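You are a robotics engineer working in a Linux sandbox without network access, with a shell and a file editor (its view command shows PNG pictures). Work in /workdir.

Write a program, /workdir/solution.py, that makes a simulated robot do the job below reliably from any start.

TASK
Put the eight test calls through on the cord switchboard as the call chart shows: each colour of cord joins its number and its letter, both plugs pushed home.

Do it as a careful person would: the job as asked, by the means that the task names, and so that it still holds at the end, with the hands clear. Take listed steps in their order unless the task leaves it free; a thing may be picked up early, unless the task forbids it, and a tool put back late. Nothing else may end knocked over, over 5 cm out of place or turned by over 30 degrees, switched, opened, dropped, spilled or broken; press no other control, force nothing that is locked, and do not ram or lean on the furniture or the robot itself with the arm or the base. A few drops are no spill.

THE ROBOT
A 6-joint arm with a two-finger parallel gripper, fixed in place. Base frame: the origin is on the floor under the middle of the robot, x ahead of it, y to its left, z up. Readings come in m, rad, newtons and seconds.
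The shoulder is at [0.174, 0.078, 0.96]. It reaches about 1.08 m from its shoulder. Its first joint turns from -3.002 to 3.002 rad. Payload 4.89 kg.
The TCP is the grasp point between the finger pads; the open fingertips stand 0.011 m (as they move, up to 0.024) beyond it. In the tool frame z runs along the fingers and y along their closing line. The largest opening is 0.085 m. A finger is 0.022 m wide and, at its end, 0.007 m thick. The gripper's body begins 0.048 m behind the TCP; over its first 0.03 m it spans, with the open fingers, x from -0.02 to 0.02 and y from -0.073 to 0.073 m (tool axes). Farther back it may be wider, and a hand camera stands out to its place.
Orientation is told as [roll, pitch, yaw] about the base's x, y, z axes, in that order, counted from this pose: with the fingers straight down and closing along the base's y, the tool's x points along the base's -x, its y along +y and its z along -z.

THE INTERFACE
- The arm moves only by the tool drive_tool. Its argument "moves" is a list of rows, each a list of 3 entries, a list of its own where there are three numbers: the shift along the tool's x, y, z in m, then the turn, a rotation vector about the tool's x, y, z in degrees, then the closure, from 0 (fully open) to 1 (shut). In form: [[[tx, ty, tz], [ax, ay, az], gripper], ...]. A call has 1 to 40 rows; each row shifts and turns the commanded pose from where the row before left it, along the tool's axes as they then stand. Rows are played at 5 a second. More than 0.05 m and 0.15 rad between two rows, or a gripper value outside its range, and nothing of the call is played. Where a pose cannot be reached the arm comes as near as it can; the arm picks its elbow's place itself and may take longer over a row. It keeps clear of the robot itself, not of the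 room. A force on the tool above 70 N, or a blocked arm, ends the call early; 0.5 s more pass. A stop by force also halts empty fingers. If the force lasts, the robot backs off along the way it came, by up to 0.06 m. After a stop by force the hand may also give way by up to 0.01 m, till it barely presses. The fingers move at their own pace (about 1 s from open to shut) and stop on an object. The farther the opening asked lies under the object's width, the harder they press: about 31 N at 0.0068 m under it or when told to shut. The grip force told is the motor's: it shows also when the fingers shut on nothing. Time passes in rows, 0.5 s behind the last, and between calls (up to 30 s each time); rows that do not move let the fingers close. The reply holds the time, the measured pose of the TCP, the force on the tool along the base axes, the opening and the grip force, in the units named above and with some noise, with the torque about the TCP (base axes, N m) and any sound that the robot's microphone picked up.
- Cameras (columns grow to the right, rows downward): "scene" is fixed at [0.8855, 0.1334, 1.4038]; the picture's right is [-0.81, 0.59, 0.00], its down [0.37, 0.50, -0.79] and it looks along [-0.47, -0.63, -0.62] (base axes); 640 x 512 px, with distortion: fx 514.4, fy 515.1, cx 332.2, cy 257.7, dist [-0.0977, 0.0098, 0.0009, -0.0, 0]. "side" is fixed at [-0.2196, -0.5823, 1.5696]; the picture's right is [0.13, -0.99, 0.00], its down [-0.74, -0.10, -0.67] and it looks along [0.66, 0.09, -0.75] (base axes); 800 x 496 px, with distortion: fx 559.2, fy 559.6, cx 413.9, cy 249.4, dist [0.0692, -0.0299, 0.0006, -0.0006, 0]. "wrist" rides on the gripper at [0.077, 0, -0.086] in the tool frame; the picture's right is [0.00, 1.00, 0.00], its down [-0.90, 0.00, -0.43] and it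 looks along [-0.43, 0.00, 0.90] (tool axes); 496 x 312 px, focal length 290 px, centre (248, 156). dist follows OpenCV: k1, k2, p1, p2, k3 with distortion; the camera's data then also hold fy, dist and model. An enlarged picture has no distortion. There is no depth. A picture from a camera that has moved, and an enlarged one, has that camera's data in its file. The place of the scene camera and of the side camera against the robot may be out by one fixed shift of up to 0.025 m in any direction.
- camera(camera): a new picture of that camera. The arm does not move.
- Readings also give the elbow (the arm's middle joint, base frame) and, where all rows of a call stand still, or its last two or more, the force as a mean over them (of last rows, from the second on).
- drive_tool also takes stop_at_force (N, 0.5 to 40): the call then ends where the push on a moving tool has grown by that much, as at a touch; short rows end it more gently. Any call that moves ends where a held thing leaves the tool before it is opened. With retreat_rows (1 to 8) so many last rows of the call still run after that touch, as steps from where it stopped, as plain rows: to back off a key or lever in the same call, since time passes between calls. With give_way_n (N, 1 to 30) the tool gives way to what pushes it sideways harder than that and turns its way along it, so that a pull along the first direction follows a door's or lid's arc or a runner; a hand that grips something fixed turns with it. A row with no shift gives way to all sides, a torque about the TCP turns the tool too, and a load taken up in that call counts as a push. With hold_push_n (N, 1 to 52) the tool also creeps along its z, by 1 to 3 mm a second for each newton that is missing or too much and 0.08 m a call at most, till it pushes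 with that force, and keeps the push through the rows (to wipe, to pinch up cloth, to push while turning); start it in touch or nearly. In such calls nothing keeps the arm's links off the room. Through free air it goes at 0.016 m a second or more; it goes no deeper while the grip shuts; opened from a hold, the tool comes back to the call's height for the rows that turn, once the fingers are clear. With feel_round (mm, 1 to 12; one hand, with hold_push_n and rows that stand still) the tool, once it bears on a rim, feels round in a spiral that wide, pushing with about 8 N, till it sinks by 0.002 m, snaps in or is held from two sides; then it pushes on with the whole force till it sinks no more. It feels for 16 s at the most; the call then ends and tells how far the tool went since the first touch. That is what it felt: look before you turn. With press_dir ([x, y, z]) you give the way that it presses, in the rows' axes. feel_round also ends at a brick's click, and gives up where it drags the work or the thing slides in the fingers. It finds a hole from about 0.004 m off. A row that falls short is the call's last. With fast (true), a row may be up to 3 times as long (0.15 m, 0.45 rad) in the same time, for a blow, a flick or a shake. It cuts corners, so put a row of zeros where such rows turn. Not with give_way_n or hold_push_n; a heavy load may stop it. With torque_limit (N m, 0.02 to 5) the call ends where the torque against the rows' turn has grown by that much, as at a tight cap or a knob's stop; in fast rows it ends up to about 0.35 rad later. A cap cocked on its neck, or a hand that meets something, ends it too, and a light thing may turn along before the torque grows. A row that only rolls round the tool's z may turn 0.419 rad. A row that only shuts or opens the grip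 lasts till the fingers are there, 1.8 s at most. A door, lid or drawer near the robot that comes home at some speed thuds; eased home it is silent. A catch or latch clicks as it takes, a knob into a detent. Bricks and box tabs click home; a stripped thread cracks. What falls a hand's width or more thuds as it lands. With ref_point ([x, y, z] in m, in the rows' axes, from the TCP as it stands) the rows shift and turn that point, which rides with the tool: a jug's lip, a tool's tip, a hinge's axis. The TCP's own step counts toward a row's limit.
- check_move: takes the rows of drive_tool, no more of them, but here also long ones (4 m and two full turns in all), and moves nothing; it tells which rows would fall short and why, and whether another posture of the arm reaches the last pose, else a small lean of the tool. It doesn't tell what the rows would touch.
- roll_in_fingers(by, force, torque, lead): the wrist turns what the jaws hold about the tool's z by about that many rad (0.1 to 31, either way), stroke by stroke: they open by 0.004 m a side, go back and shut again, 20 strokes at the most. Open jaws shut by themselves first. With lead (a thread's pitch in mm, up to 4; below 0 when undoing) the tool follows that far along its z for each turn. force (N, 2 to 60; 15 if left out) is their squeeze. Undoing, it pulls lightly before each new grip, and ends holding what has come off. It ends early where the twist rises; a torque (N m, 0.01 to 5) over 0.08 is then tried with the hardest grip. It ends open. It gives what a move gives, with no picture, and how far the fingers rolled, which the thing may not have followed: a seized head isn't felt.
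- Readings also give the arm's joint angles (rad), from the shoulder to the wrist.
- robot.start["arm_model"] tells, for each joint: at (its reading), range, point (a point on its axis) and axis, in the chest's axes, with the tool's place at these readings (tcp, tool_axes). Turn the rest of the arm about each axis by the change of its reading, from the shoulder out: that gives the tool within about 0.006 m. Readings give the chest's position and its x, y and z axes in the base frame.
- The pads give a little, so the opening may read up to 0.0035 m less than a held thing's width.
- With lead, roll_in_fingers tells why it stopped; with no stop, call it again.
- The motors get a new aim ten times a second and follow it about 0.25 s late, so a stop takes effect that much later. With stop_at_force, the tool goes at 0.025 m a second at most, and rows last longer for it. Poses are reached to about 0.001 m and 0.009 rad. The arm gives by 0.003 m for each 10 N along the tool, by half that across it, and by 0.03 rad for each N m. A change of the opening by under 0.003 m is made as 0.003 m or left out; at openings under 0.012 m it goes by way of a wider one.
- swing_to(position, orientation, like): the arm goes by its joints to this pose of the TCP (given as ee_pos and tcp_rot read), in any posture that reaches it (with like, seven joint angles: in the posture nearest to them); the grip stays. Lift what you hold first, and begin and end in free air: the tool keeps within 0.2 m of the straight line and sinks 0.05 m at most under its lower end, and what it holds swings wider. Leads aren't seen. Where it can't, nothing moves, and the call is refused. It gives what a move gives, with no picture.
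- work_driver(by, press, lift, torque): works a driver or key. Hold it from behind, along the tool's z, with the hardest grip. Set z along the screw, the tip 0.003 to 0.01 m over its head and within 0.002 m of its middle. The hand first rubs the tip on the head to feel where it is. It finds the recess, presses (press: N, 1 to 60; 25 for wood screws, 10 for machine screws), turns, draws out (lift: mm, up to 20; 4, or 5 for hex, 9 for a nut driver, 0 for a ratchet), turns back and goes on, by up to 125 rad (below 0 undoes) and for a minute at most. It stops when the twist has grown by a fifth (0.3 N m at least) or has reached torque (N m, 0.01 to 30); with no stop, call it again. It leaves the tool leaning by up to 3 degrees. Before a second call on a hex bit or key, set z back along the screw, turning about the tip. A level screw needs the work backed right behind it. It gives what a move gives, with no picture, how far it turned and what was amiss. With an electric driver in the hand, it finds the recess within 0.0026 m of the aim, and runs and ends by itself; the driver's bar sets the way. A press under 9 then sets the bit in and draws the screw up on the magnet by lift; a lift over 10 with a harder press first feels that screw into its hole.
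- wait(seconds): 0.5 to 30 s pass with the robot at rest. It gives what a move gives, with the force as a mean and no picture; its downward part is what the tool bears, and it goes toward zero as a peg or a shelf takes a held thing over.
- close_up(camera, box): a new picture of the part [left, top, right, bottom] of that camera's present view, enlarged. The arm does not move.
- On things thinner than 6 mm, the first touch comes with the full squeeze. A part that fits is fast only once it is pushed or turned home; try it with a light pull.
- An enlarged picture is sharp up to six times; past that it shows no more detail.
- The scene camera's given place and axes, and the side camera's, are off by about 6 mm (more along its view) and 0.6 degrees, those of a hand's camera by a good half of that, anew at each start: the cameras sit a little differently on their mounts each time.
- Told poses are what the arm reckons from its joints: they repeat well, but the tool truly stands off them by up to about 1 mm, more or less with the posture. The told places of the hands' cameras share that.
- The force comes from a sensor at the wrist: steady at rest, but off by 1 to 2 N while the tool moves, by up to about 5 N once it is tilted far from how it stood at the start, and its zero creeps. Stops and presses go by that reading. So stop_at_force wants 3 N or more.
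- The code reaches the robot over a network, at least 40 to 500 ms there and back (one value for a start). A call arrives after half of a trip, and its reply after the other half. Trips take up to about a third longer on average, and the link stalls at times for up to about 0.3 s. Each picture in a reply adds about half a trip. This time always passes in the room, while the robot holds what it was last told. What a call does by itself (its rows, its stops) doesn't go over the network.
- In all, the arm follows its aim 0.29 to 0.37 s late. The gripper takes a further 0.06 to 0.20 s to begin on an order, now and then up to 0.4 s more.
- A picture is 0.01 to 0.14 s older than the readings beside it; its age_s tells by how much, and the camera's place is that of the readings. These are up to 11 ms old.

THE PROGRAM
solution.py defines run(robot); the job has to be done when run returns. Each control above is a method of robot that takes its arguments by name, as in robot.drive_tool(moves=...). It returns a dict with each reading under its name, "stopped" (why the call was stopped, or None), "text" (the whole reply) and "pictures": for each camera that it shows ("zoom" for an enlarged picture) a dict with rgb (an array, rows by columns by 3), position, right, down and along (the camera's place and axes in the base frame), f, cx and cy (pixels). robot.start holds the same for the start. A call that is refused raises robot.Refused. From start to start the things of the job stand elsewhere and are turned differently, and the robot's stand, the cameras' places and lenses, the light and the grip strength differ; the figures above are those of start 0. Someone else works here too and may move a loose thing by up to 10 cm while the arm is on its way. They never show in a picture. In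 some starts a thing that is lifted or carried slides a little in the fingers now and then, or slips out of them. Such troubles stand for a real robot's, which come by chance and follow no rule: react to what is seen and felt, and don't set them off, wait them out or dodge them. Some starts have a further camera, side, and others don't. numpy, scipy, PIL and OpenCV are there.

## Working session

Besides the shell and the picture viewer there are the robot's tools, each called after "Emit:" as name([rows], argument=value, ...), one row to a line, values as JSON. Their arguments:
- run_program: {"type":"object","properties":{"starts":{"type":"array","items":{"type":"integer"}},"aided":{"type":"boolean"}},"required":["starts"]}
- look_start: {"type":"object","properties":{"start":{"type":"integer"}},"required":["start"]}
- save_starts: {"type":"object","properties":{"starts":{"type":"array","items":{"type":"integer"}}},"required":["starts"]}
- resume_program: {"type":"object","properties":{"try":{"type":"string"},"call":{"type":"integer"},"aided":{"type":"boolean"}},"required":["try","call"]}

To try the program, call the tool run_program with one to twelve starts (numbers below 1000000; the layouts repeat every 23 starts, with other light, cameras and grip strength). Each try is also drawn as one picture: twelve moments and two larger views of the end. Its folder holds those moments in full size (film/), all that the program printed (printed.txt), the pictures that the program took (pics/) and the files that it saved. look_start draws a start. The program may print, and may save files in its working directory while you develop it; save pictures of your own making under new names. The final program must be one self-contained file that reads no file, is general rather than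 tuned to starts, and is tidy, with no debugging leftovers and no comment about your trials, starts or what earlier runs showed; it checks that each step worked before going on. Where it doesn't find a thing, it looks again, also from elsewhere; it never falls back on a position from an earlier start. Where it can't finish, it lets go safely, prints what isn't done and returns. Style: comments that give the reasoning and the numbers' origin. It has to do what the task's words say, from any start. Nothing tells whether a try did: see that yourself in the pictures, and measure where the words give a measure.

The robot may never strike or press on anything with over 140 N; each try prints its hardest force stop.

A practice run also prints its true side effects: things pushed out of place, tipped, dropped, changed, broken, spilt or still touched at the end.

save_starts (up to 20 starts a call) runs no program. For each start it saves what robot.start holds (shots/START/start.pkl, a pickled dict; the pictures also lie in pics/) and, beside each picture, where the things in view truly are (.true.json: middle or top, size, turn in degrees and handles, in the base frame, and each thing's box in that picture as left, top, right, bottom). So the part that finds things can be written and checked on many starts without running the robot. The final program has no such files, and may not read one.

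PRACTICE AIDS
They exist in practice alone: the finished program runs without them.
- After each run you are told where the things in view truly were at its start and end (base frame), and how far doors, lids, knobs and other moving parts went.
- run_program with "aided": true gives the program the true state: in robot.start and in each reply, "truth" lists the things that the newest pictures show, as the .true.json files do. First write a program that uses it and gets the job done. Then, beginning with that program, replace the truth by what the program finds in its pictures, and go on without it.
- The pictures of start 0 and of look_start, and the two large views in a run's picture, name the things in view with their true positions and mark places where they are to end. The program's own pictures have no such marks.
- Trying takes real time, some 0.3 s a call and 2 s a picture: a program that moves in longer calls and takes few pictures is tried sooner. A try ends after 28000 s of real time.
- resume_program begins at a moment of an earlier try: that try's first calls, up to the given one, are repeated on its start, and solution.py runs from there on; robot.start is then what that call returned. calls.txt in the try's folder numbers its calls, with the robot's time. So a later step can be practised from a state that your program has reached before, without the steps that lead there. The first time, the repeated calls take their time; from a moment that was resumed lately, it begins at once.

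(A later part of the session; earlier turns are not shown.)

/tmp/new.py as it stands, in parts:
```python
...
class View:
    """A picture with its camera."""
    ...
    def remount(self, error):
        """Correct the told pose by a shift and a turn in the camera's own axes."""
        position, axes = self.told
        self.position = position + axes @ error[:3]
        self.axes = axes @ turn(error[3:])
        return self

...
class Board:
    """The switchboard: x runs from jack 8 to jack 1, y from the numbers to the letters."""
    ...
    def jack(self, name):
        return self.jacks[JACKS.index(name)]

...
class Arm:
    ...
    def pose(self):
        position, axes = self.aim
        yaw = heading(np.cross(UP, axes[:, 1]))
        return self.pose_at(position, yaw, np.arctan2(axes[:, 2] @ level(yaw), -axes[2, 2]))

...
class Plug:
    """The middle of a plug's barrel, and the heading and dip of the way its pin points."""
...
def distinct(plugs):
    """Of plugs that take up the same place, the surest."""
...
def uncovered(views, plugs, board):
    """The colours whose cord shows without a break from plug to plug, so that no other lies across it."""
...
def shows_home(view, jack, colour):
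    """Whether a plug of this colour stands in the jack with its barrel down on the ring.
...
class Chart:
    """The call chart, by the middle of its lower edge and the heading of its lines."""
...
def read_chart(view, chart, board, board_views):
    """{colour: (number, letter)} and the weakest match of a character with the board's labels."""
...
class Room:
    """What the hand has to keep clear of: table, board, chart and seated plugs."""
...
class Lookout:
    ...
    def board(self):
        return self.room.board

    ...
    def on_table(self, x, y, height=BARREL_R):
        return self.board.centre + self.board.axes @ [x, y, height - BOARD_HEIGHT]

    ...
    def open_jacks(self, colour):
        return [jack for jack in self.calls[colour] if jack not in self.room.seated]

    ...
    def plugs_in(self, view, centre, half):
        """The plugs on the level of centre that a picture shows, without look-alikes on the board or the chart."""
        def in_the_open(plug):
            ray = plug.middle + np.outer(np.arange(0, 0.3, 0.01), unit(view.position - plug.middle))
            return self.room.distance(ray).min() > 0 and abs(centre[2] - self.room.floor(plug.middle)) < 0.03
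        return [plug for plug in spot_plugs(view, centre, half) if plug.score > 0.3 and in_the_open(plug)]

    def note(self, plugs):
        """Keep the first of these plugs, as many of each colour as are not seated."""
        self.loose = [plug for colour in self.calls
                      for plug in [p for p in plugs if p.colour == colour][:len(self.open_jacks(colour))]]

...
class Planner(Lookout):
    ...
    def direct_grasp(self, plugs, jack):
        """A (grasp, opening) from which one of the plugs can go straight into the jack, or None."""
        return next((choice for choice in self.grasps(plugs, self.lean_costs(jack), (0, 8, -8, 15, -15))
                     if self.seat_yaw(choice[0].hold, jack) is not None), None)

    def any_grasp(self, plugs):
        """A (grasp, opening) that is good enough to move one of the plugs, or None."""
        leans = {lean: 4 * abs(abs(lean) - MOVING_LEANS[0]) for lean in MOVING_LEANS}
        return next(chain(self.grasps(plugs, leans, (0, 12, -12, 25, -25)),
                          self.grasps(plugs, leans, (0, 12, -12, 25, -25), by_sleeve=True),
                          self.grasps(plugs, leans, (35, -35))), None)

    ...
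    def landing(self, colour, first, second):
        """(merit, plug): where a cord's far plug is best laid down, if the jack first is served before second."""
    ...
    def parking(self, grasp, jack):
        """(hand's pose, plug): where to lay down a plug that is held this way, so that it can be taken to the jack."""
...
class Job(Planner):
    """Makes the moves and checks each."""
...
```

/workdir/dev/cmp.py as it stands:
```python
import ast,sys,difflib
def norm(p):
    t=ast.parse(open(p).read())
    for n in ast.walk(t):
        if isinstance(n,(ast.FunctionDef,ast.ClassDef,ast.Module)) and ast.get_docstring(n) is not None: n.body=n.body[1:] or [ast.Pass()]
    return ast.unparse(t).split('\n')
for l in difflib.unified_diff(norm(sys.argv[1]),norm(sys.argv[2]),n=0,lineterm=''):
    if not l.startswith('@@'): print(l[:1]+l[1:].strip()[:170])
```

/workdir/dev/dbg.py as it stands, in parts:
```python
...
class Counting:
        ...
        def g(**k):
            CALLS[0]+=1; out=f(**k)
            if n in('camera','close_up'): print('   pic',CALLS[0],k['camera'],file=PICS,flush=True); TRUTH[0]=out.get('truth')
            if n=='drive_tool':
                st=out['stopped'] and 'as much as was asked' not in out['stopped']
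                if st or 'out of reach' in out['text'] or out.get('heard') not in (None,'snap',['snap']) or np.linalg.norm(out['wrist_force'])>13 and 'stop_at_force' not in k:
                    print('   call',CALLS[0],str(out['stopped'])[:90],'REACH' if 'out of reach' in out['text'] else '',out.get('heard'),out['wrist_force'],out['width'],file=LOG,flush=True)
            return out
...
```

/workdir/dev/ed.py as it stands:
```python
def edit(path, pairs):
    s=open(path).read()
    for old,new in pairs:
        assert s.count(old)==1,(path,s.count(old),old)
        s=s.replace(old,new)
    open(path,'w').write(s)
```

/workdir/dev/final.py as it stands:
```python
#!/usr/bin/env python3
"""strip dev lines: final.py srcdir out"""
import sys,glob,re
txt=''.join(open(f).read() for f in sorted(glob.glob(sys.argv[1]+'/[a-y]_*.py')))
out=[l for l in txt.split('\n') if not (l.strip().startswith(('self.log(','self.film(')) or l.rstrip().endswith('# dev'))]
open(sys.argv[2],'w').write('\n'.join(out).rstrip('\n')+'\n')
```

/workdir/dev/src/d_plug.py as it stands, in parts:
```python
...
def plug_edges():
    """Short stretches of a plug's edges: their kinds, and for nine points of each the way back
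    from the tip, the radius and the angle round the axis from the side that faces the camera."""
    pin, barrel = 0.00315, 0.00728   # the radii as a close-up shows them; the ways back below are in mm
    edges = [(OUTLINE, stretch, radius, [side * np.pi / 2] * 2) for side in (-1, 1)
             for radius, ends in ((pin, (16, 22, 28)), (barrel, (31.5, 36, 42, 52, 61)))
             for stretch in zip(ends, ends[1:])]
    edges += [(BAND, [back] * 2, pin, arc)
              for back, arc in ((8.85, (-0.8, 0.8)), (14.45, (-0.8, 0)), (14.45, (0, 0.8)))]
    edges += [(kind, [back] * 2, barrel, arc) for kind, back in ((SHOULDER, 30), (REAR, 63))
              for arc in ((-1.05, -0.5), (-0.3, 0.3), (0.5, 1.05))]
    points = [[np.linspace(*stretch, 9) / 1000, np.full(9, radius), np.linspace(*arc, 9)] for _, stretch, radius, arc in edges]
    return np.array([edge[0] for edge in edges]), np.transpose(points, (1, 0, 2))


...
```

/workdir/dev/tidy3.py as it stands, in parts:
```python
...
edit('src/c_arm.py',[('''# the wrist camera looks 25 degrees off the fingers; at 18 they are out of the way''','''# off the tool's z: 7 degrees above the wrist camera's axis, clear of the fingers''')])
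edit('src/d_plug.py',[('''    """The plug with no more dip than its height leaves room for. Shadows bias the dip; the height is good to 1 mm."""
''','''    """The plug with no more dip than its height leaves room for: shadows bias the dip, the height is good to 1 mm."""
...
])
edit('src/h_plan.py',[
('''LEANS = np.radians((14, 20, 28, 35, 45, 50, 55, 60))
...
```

```bash
cd /workdir/dev && python3 - <<'EOF'
from ed import edit
edit('src/d_plug.py',[('''np.linspace(*arc, 9)] for _, stretch, radius, arc in edges]''','''np.linspace(*arc, 9)]
              for _, stretch, radius, arc in edges]''')])
EOF
python3 final.py src /tmp/new.py && awk 'length>120{print FNR": "$0}' /tmp/new.py; python3 cmp.py /tmp/old.py /tmp/new.py | cut -c1-150 | grep '^+' ; cat devutil.py | head -60
```

```text
+++
+self.tones = None
+def best_steps(merit, size, rounds, samples):
+steps = mean + random.normal(size=(samples, size)) @ root.T
+elite = steps[np.argsort(-merit(steps, progress))[:samples // 7]]
+yellow = brassiness(view.sample(pixels))
+noise = 0.0003
+parts.append(((view.pixels(jacks[index]) - pixels) * metres[:, None]).ravel() / noise)
+error = noise * np.sqrt(np.mean(misses(fit.x)[6:] ** 2))
+FULL_OPENING = 0.085
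+SIGHT_LEAN = np.radians(18)
+off_mast = swing > -1.95 + max(0, 0.13 - 11 * (end - 0.25) ** 2, 0.1 - 8 * (knee - 0.165) ** 2, 8.5 * (height - 0.47) * (end < 0.47))
+off_pedestal = height > -0.085 and np.hypot(*(pose.position - self.foot)[:2]) > 0.3
+supple = 0.3 < elbow < 2.7 and 0.25 < wrist < 2.5
+return joints if off_mast and off_pedestal and in_range and supple else None
+if view.tones is None:
+barrel = self.patch(view, 0.037, 0.057, np.linspace(-0.004, 0.004, 5), image)
+ground = self.patch(view, 0.0, 0.07, np.array([-0.02, -0.016, -0.012, 0.012, 0.016, 0.02]), image)
+return (np.median(barrel, axis=(0, 1)), np.median(ground, axis=(0, 1)))
+spots = poses[:, None, :3] + (BARREL_MIDDLE - back)[..., None] * axis + (off / sine)[..., None] * across
+pixels = view.pixels(spots)
+def fit_plug(views, guess, spread, rounds=10, samples=120, shades=None):
+plug = Plug(guess.pose + spread @ best_steps(merit, spread.shape[1], rounds, samples), guess.colour)
+plug = fit_plug([view], guess, on_a_level(0.002, 0.07), rounds=6, samples=56)
+least = 0 if plug.colour == 'yellow' else 0.65
+plug.score = plug.quality * np.clip(0.8 + 0.5 * cord_side(view, plug), least, 1)
+pairs = [[plug for plug in plugs if plug.colour == colour] for colour in colours]
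+spans = np.array([np.mean([np.subtract(*plug.tones) for plug in pair], axis=0) for pair in pairs])
+for index, (colour, pair) in enumerate(zip(colours, pairs)):
+bridges = cv2.dilate(own, np.ones((9, 9))) & ~cv2.dilate(other, np.ones((3, 3)))
+_, parts = cv2.connectedComponents(own | bridges)
+cells = [np.int32((board.local(plug.middle)[:2] + half) / step) for plug in pair]
+ends = [set(parts[max(row - 8, 0):row + 9, max(col - 8, 0):col + 9].ravel()) - {0} for col, row in cells]
+no_gap = unlike[inner + 6:inner + 9].mean() < 0.5 * unlike[outer + 1:inner].max()
+return view.inside(pixels).all() and seen == colour and no_gap
+gap = 0.0012 - 0.0008 * progress
+strength = edge_strength(view, *edge_points(*posed(steps), view.position), np.zeros(1), gap)[..., 0]
+likeliest = np.argmax(strength * np.exp(-0.5 * (offsets / search) ** 2), axis=1)
+near = abs(offsets - offsets[likeliest, None]) < 0.00035
+_, labels = cv2.connectedComponents(np.uint8(ink > 0.15))
+strip = plane_grid(chart.at(cell + [0, BAR_RISE]), chart.right, chart.up, (0.03, 0.002), 0.002)
+bar, paper = (np.median(view.sample(view.pixels(strip + rise * chart.up)), axis=(0, 1)) for rise in (0, 0.012))
+colours.append(colour_name(bar, paper))
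+HELD = 2 * BARREL_R
+WIDE, NARROW = (0.03, 0.023)
+RELEASED = 0.024
+local = points[..., None, :] - np.array([self.board.jack(jack) for jack in self.seated])
+self.strips = None
+self.chart_face = None
+labels = [self.arm.zoom(self.rectangle(self.on_table(x, 0, BOARD_HEIGHT), (0.09, 0.075))) for x in (-0.08, 0.08)]
+BEST_LEAN = np.radians(48)
+@staticmethod
+def usual_hold(lean):
+
+def cost(option):
+lean, skew, rank, narrow = option
+return lean_costs[lean] + abs(skew) / 5 + 0.3 * rank + narrow + shuffle * self.random.random()
+for lean, skew, rank, narrow in sorted(product(lean_costs, skews, range(len(plugs)), (0, 1)), key=cost):
+cords = [other.at(np.linspace(0, 0.24, 17)) for other in others]
+return min([np.linalg.norm(line[:, None] - cord, axis=-1).min() for cord in cords], default=1)
+leans = sorted([(1 - 0.05 * cost, lean) for lean, cost in costs.items()] + [(0.3, lean) for lean in MOVING_LEANS], reverse=True)
+
+def worth(other):
+for value, lean in leans:
+if self.room.clearance(self.grasp_pose(Grasp(other, lean, self.board.table)), WIDE) > 0.003:
+return value
+return 0.01
+return np.prod([worth(other) for other in astray]) ** 0.25
+cost = np.linalg.norm(shift) + 0.5 * max(0, -shift @ plug.axis)
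+cost += 0.02 * self.failures[plug.colour] * self.random.random()
+taut = any((np.linalg.norm(cord) > FAR_REACH - 0.04 for cord in cords))
+if taut or self.room.distance(moved.at(np.array([0, 0.09]))).min() < 0.025:
+cost += sum((0.1 * abs(wrap(heading(cord) - moved.yaw)) for cord in cords))
+cost += 5 * max(0, 0.045 - self.elbow_room(moved, others))
+PROUD = 0.0016
+NO_PLUG = -0.007
+self.setbacks = (Setback, robot.Refused, ValueError, cv2.error)
+with suppress(*self.setbacks):
+start, way = (self.random.uniform(0, 2 * np.pi), [])
+for turns in np.linspace(0, 2, 32):
+offset = 0.018 * min(turns, 1) * level(start + 2 * np.pi * turns)
+poses = (centre.shifted(part * offset) for part in (1, 0.7, 0.4))
+way.append(next((pose for pose in poses if self.room.clearance(pose, HELD) > 0.002), centre))
+self.arm.move(*way, centre, step=0.01, stop_at_force=7)
+for allowed in (0.0005, PROUD, PROUD):
+if high < NO_PLUG or (latched and high < allowed):
+detour = [over(source, HANG + 0.17), over(start, HANG + 0.17)] if passes else []
+self.carry(*detour, over(start, HANG), hanging_free=True)
+beside = Grasp(Plug(landing.pose, colour), grasp.lean, self.board.table)
+self.undo = lambda: self.lay_down(self.parking(beside, jack)[0])
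+seated = [jack for jack in self.calls[colour] if jack in self.room.seated]
+proud = [jack for jack in seated if jack in self.proud]
+known = [plug.middle for plug in self.loose if plug.colour == colour]
+known.sort(key=lambda spot: self.board.local(spot)[1])
+except self.setbacks as setback:
+print(f'Looking again: {setback}.')
+except self.setbacks as setback:
+with suppress(*job.setbacks):
import pickle, numpy as np, cv2, json, glob
from lib import *
def mkview(t):
    rgb,told,focal,centre=t[:4]
    v=View(dict(rgb=rgb,position=told[0],right=told[1][:,0],down=told[1][:,1],along=told[1][:,2],f=focal[0],fy=focal[1],cx=centre[0]+.5,cy=centre[1]+.5))
    return v
def loadpic(path):
    d=json.load(open(path+'.json')); d['rgb']=cv2.imread(path+'.png')[:,:,::-1].copy(); return View(d)
def tile(ims,cols):
    H=max(i.shape[0] for i in ims); W=max(i.shape[1] for i in ims)
    rows=(len(ims)+cols-1)//cols
    out=np.zeros((H*rows,W*cols,3),np.uint8)
    for k,i in enumerate(ims):
        out[(k//cols)*H:(k//cols)*H+i.shape[0],(k%cols)*W:(k%cols)*W+i.shape[1]]=np.clip(i,0,255)
    return out
def save(name,ims,cols): cv2.imwrite(name,tile(ims,cols)[:,:,::-1])
np.set_printoptions(precision=4,suppress=True,linewidth=160)
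S11=(1,3,4,5,6,9,11,12,16,18,19,21)
def load11(s):
    V,pose,mount=pickle.load(open(f'../runs/011_start{s}/views.pkl','rb'))
    return [mkview(v).remount(mount) for v in V],Board(*pose),mount
def truth(s):
    out={}
    for f in glob.glob(f'../shots/{s}/pics/*.true.json'):
        for t in json.load(open(f))['things']:
            if 'plug' in t['name']: out[(t['name'].split()[0],tuple(t['centre']))]=t
    return [(k[0],t) for k,t in out.items()]
def runstate(run):
    pose,mount,foot,yaw=pickle.load(open(f'../runs/{run}/state.pkl','rb')); return Board(*pose),mount
def runpic(run,n,mount):
    f=glob.glob(f'../runs/{run}/pics/{n:03d}_*.png')[0][:-4]
    return loadpic(f).remount(mount)
def picmap(run):
    fs=[f[:-4] for f in sorted(glob.glob(f'/workdir/runs/{run}/pics/*.png'),key=lambda f:int(f.split('/')[-1].split('_')[0])) if '/000_' not in f]
    cs=[int(l.split()[1]) for l in open(f'/workdir/runs/{run}/piclist.txt')]
    assert len(fs)==len(cs),(len(fs),len(cs))
    return dict(zip(cs,fs))
def callpic(run,c):
    m=picmap(run); k=max(x for x in m if x<=c); return loadpic(m[k]).remount(jobat(run,c).arm.mount)
def jobat(run,c):
    S=pickle.load(open(f'/workdir/runs/{run}/states.pkl','rb')); st=pickle.loads(S[max(k for k in S if k<=c)])
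    s=int(run.split('start')[1].split('_')[0])
    class R: start=pickle.load(open(f'/workdir/runs/{run}/start.pkl' if run>'014' else f'/workdir/shots/{s}/start.pkl','rb'))
    j=Job(R); j.log=print; j.room=Room(j.arm.kinematics,Board(*st['board'])); j.room.chart=Chart(*st['chart']); j.room.outline=st['outline']; j.room.seated=st['seated']; j.calls=st['calls'] or dict(red='1C',blue='2A',yellow='3F',green='4B',white='5H',orange='6D',purple='7E',black='8G')
    j.loose=[Plug(*p) for p in st['loose']]; j.arm.mount=st['mount']; return j
def scatter(sets,title,W=420):
    im=np.full((W,W,3),255,np.uint8); A=np.vstack([s for s,_ in sets]); lo,hi=A.min(0),A.max(0)
    for s,c in sets:
        for p in s:
            q=(p-lo)/(hi-lo)*(W-40)+20; cv2.circle(im,(int(q[0]),int(W-q[1])),1,c,-1)
    cv2.putText(im,'%s x %.2f..%.2f y %.2f..%.2f'%(title,lo[0],hi[0],lo[1],hi[1]),(3,14),0,0.45,(0,0,0),1); return im
def picmap(run):
    fs=[f[:-4] for f in sorted(glob.glob(f'/workdir/runs/{run}/pics/*.png'),key=lambda f:int(f.split('/')[-1].split('_')[0])) if '/000_' not in f]
    cs=[int(l.split()[1]) for l in open(f'/workdir/runs/{run}/piclist.txt')]
    assert 0<=len(fs)-len(cs)<=3,(len(fs),len(cs))
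    return dict(zip(cs,fs[len(fs)-len(cs):]))
```

```bash
cd /workdir/dev && cat > reg.py <<'EOF'
import sys,importlib.util,pickle,json,glob,cv2,numpy as np,builtins,symtable,ast
def load(n,p):
    sp=importlib.util.spec_from_file_location(n,p); m=importlib.util.module_from_spec(sp); sp.loader.exec_module(m); return m
old,new=load('old','/tmp/old.py'),load('new','/tmp/new.py')
src=open('/tmp/new.py').read()
def walk(t):
    for s in t.get_symbols():
        if s.is_global() and s.is_referenced() and not hasattr(new,s.get_name()) and not hasattr(builtins,s.get_name()): print('undefined',t.get_name(),s.get_name())
    for c in t.get_children(): walk(c)
walk(symtable.symtable(src,'x','exec'))
tree=ast.parse(src); names=[n.id for n in ast.walk(tree) if isinstance(n,ast.Name) and isinstance(n.ctx,ast.Load)]+[n.attr for n in ast.walk(tree) if isinstance(n,ast.Attribute) and isinstance(n.ctx,ast.Load)]
for n in ast.walk(tree):
    if isinstance(n,(ast.FunctionDef,ast.ClassDef)) and n.name not in names and not n.name.startswith('__'): print('unused def',n.name)
    if isinstance(n,ast.Attribute) and isinstance(n.ctx,ast.Store) and n.attr not in names: print('unused attr',n.attr)
    if isinstance(n,ast.alias) and (n.asname or n.name) not in names: print('unused import',n.name)
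    if isinstance(n,ast.FunctionDef):
        st={x.id for x in ast.walk(n) if isinstance(x,ast.Name) and isinstance(x.ctx,ast.Store)}|{a.arg for a in n.args.args}; ld={x.id for x in ast.walk(n) if isinstance(x,ast.Name) and isinstance(x.ctx,ast.Load)}
        if st-ld-{'_'}: print('unused local',n.name,st-ld-{'_'})
for k in vars(new):
    if k.isupper() and k not in names: print('unused const',k)
for run in ('035_start45','035_start60'):
    fs=[f[:-4] for f in sorted(glob.glob(f'/workdir/runs/{run}/pics/*.png'),key=lambda f:int(f.split('/')[-1].split('_')[0])) if '/000_' not in f]
    cs=[int(l.split()[1]) for l in open(f'/workdir/runs/{run}/piclist.txt')]; pm=dict(zip(cs,fs[len(fs)-len(cs):]))
    log=open(f'/workdir/runs/{run}/log.txt').read().split('\n'); S=pickle.load(open(f'/workdir/runs/{run}/states.pkl','rb'))
    def at(w): return int(next(l for l in log if w in l).split()[0][1:])
    res=[]
    for M in (old,new):
        def job(c):
            st=pickle.loads(S[max(k for k in S if k<=c)])
            class R: start=pickle.load(open(f'/workdir/runs/{run}/start.pkl','rb')); Refused=KeyError
            j=M.Job(R); j.room=M.Room(j.arm.kinematics,M.Board(*st['board'])); j.room.chart=M.Chart(*st['chart']); j.room.outline=st['outline']; j.room.seated=st['seated']; j.calls=st['calls']; j.loose=[M.Plug(*p) for p in st['loose']]; j.arm.mount=st['mount']; return j
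        def pic(c,j):
            d=json.load(open(pm[c]+'.json')); d['rgb']=cv2.imread(pm[c]+'.png')[:,:,::-1].copy(); return M.View(d).remount(j.arm.mount)
        out=[]; c=at('weakest'); j=job(c); ks=[k for k in pm if k<=c][-3:]
        out.append(M.read_chart(pic(ks[2],j),j.room.chart,j.board,[pic(k,j) for k in ks[:2]]))
        c2=at('survey'); j=job(c2); views=[pic(k,j) for k in pm if c<k<=c2 and 'zoom' in pm[k]]
        plugs=sum([j.plugs_in(v,j.on_table(*t),0.27) for v,t in zip(views,M.TILES)],[]); j.note(M.distinct(plugs))
        out.append(([round(p.score,5) for p in j.loose],sorted(M.uncovered(views,j.loose,j.board))))
        for cc in (c2,400):
            j=job(cc); col=next(k for k in j.calls if len(j.open_jacks(k))==2); pl=[p for p in j.loose if p.colour==col]
            m,l=j.landing(col,*j.calls[col]); g=j.direct_grasp(pl,j.calls[col][0]); a=j.any_grasp(pl)
            out.append((round(m,6),l.pose.round(5).tolist(),g and g[0].position.round(5).tolist(),a[0].position.round(5).tolist(),j.parking(a[0],j.calls[col][0])[0].position.round(5).tolist()))
        c=max(S); j=job(c); out.append([bool(M.shows_home(pic(k,j),j.board.jack(n),j.room.seated[n])) for k in sorted(pm)[-3:] for n in M.JACKS])
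        res.append(out)
    print(run,res[0]==res[1]); print(str(res[1])[:700])
EOF
python3 reg.py
```

```text
undefined top x
undefined top row
unused def run
035_start45 False
[({'red': ('1', 'C'), 'blue': ('2', 'A'), 'yellow': ('3', 'F'), 'green': ('4', 'B'), 'white': ('5', 'H'), 'orange': ('6', 'D'), 'purple': ('7', 'E'), 'black': ('8', 'G')}, np.float64(0.9880229830741882)), ([np.float64(0.67644), np.float64(0.66985), np.float64(0.79676), np.float64(0.7006), np.float64(0.60872), np.float64(0.5973), np.float64(0.73416), np.float64(0.72072), np.float64(0.6584), np.float64(0.6425), np.float64(0.72425), np.float64(0.70737), np.float64(0.72069), np.float64(0.72005), np.float64(0.74838), np.float64(0.72673)], ['black', 'green', 'orange', 'red', 'white', 'yellow']), (np.float64(0.717303), [0.82957, -0.27287, 0.74747, 0.79595, 0.0], [0.33808, -0.68498, 0.76538], [0.343
035_start60 False
[({'red': ('1', 'C'), 'blue': ('2', 'A'), 'yellow': ('3', 'F'), 'green': ('4', 'B'), 'white': ('5', 'H'), 'orange': ('6', 'D'), 'purple': ('7', 'E'), 'black': ('8', 'G')}, np.float64(0.9761639833450317)), ([np.float64(0.57551), np.float64(0.45991), np.float64(0.62711), np.float64(0.6113), np.float64(0.58452), np.float64(0.5843), np.float64(0.60376), np.float64(0.56069), np.float64(0.50703), np.float64(0.50102), np.float64(0.62188), np.float64(0.51853), np.float64(0.57679), np.float64(0.49891), np.float64(0.51363), np.float64(0.47648)], ['black', 'blue', 'green', 'orange', 'purple', 'red', 'white', 'yellow']), (np.float64(0.629757), [0.78611, -0.36898, 0.74677, 0.99317, 0.0], [0.27586, -0.743
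```

```bash
cd /workdir/dev && sed -i 's/^    print(run,res\[0\]==res\[1\]).*/    print(run,[a==b for a,b in zip(*res)]); [print(a,b,sep="\\n") for a,b in zip(*res) if a!=b]/' reg.py && python3 reg.py
```

```text
undefined top x
undefined top row
unused def run
035_start45 [True, True, False, False, True]
(np.float64(0.717303), [0.82957, -0.27287, 0.74747, 0.79595, 0.0], [0.33808, -0.68498, 0.76538], [0.35067, -0.66939, 0.76784], [0.32668, -0.67917, 0.76784])
(np.float64(0.717303), [0.82957, -0.27287, 0.74747, 0.79595, 0.0], [0.33808, -0.68498, 0.76538], [0.34341, -0.67838, 0.76784], [0.31942, -0.68816, 0.76784])
(np.float64(0.770166), [0.88307, -0.36332, 0.74747, 6.55554, 0.0], [0.33842, -0.68499, 0.76538], [0.3511, -0.66948, 0.76784], [0.36926, -0.69286, 0.76784])
(np.float64(0.770166), [0.88307, -0.36332, 0.74747, 6.55554, 0.0], [0.33842, -0.68499, 0.76538], [0.34379, -0.67843, 0.76784], [0.36194, -0.70182, 0.76784])
035_start60 [True, True, False, False, True]
(np.float64(0.629757), [0.78611, -0.36898, 0.74677, 0.99317, 0.0], [0.27586, -0.74381, 0.76557], [0.28854, -0.72958, 0.76714], [0.26204, -0.75379, 0.76714])
(np.float64(0.629757), [0.78611, -0.36898, 0.74677, 0.99317, 0.0], [0.27586, -0.74381, 0.76557], [0.28085, -0.73821, 0.76714], [0.25436, -0.76242, 0.76714])
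(np.float64(0.952723), [0.80051, -0.37928, 0.74677, 0.9059, 0.0], [0.27558, -0.74388, 0.76557], [0.28819, -0.72958, 0.76714], [0.3167, -0.69537, 0.76714])
(np.float64(0.952723), [0.80051, -0.37928, 0.74677, 0.9059, 0.0], [0.27558, -0.74388, 0.76557], [0.28054, -0.73825, 0.76714], [0.30905, -0.70403, 0.76714])
```

```bash
cd /workdir/dev && python3 - <<'EOF'
from ed import edit
edit('src/h_plan.py',[('''narrow + shuffle * self.random.random()
''','''narrow + shuffle * self.random.random(), option
''')])
EOF
python3 final.py src /tmp/new.py && awk 'length>120{print FNR": "$0}' /tmp/new.py; python3 reg.py; grep -n -i "trial\|\bruns\?\b\|\bstarts\?\b.*#\|#.*\bstarts\?\b\|\btries\b\|debug\|log(\|pickle\|open(" /tmp/new.py; python3 - <<'EOF'
import re
t=open('/tmp/new.py').read()
print([t[:m.start()].count('\n') for m in re.finditer(r'\n\n\n\n',t)], [t[:m.start()].count('\n') for m in re.finditer(r'[^\n]\n\n?(def |class )',t)], re.findall(r' +\n',t))
EOF
sed -n '/^# -* handling/,$p' /tmp/new.py | sed -n '1,30p'; wc /tmp/new.py
```

```text
undefined top x
undefined top row
unused def run
035_start45 [True, True, True, True, True]
035_start60 [True, True, True, True, True]
154:    """The switchboard: x runs from jack 8 to jack 1, y from the numbers to the letters."""
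519:        view.tones = np.log(cv2.GaussianBlur(view.rgb, (0, 0), 0.7) + 15) @ mix.T   # 15 levels drown the grain in black
1291:        def in_the_open(plug):
1294:        return [plug for plug in spot_plugs(view, centre, half) if plug.score > 0.3 and in_the_open(plug)]
1919:def run(robot):
[] [31, 952] []
# ---------------------------------------------------------------- handling

HANG = 0.34        # with one plug's tip this high, the other just dangles clear of the table
LOOP = 0.23        # no loop of a seated cord reaches further from its jacks
SNAG = 13          # N; a cord's own pull is under 1 N, but the reading drifts by up to 7 N as the hand turns
PULL = 24          # N; a plug comes out at 15 to 18 N, and the board itself begins to lift at about 30 N
TURN = 4           # after so many failures with one cord the others get their turn
PATIENCE = 24      # and after so many it is given up
PROUD = 0.0016     # a touch reads within 1 mm of zero on a plug that is home; a cord under it is 4 mm thick
NO_PLUG = -0.007   # fingers that sink this far have met no barrel
# Where to try for the jack, ahead and aside in mm, and with what force. Its mouth takes a pin from 2.5 mm off,
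# though it may need over 7 N to guide it in; the plug begins to slide in the pads at 17 N.
TAPS = ((0, 0, 7), (0, 0, 13), (-3, 0, 13), (3, 0, 13), (0, 3, 13), (0, -3, 13), (-6, 0, 13), (6, 0, 13))


class Job(Planner):
    """Makes the moves and checks each."""

    def __init__(self, robot):
        super().__init__(robot)
        self.undo = None        # how to get rid of the plug in the fingers, should its step fail
        self.proud = {}         # jack: how far its plug stands out
        # A refused call, or a fit that breaks down on a bad picture, fails its step like any other setback.
        self.setbacks = (Setback, robot.Refused, ValueError, cv2.error)

    def among_cords(self):
        """Whether the loop of a seated cord could have caught on the hand."""
        return any(np.linalg.norm(self.board.jack(jack) - self.arm.position) < LOOP for jack in self.room.seated)

    def carry(self, *poses, hanging_free=False):
  1929  13179 104924 /tmp/new.py
```

```bash
cd /workdir/dev && cp /tmp/new.py ../solution.py && cp /tmp/new.py final_036.py && python3 -m py_compile ../solution.py; rm -rf ../__pycache__; sed -n 1,36p ../solution.py
```

```text
"""Put the test calls through on a cord switchboard.

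The wrist camera measures the board by its brass rings and reads the call chart by comparing its characters with the
board's own labels. The cords are then taken one by one, those that lie on top first. A lying plug is gripped by the
rear of its barrel, with the fingers leaning back over its cord, so that a turn of the hand stands it upright. While the
first plug goes to its jack, the second dangles and is laid on a free part of the table, from where it is taken next.
Each plug is pushed in, and a touch on its rear then tells whether it is home. Every step begins with a new look, so
a step that failed is simply planned again. At the end each jack is inspected.

Lengths are in m, angles in rad, forces in N. The sizes of board, chart, plugs and hand are the objects' own, as
enlarged pictures give them; where things stand, and which call goes where, is found anew each time.
"""

from collections import Counter
from contextlib import suppress
from functools import lru_cache
from itertools import chain, product

import cv2
import numpy as np
from scipy.optimize import least_squares, linear_sum_assignment
from scipy.spatial.transform import Rotation

UP = np.array([0.0, 0.0, 1.0])
TOOL_AT_ZERO = np.diag([-1.0, 1.0, -1.0])   # the tool's axes at roll = pitch = yaw = 0


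class Setback(Exception):
    """A step did not work; the job looks again and goes on from what it then sees."""


# ---------------------------------------------------------------- geometry and pictures

def unit(v):
    return v / np.linalg.norm(v, axis=-1, keepdims=True)
```

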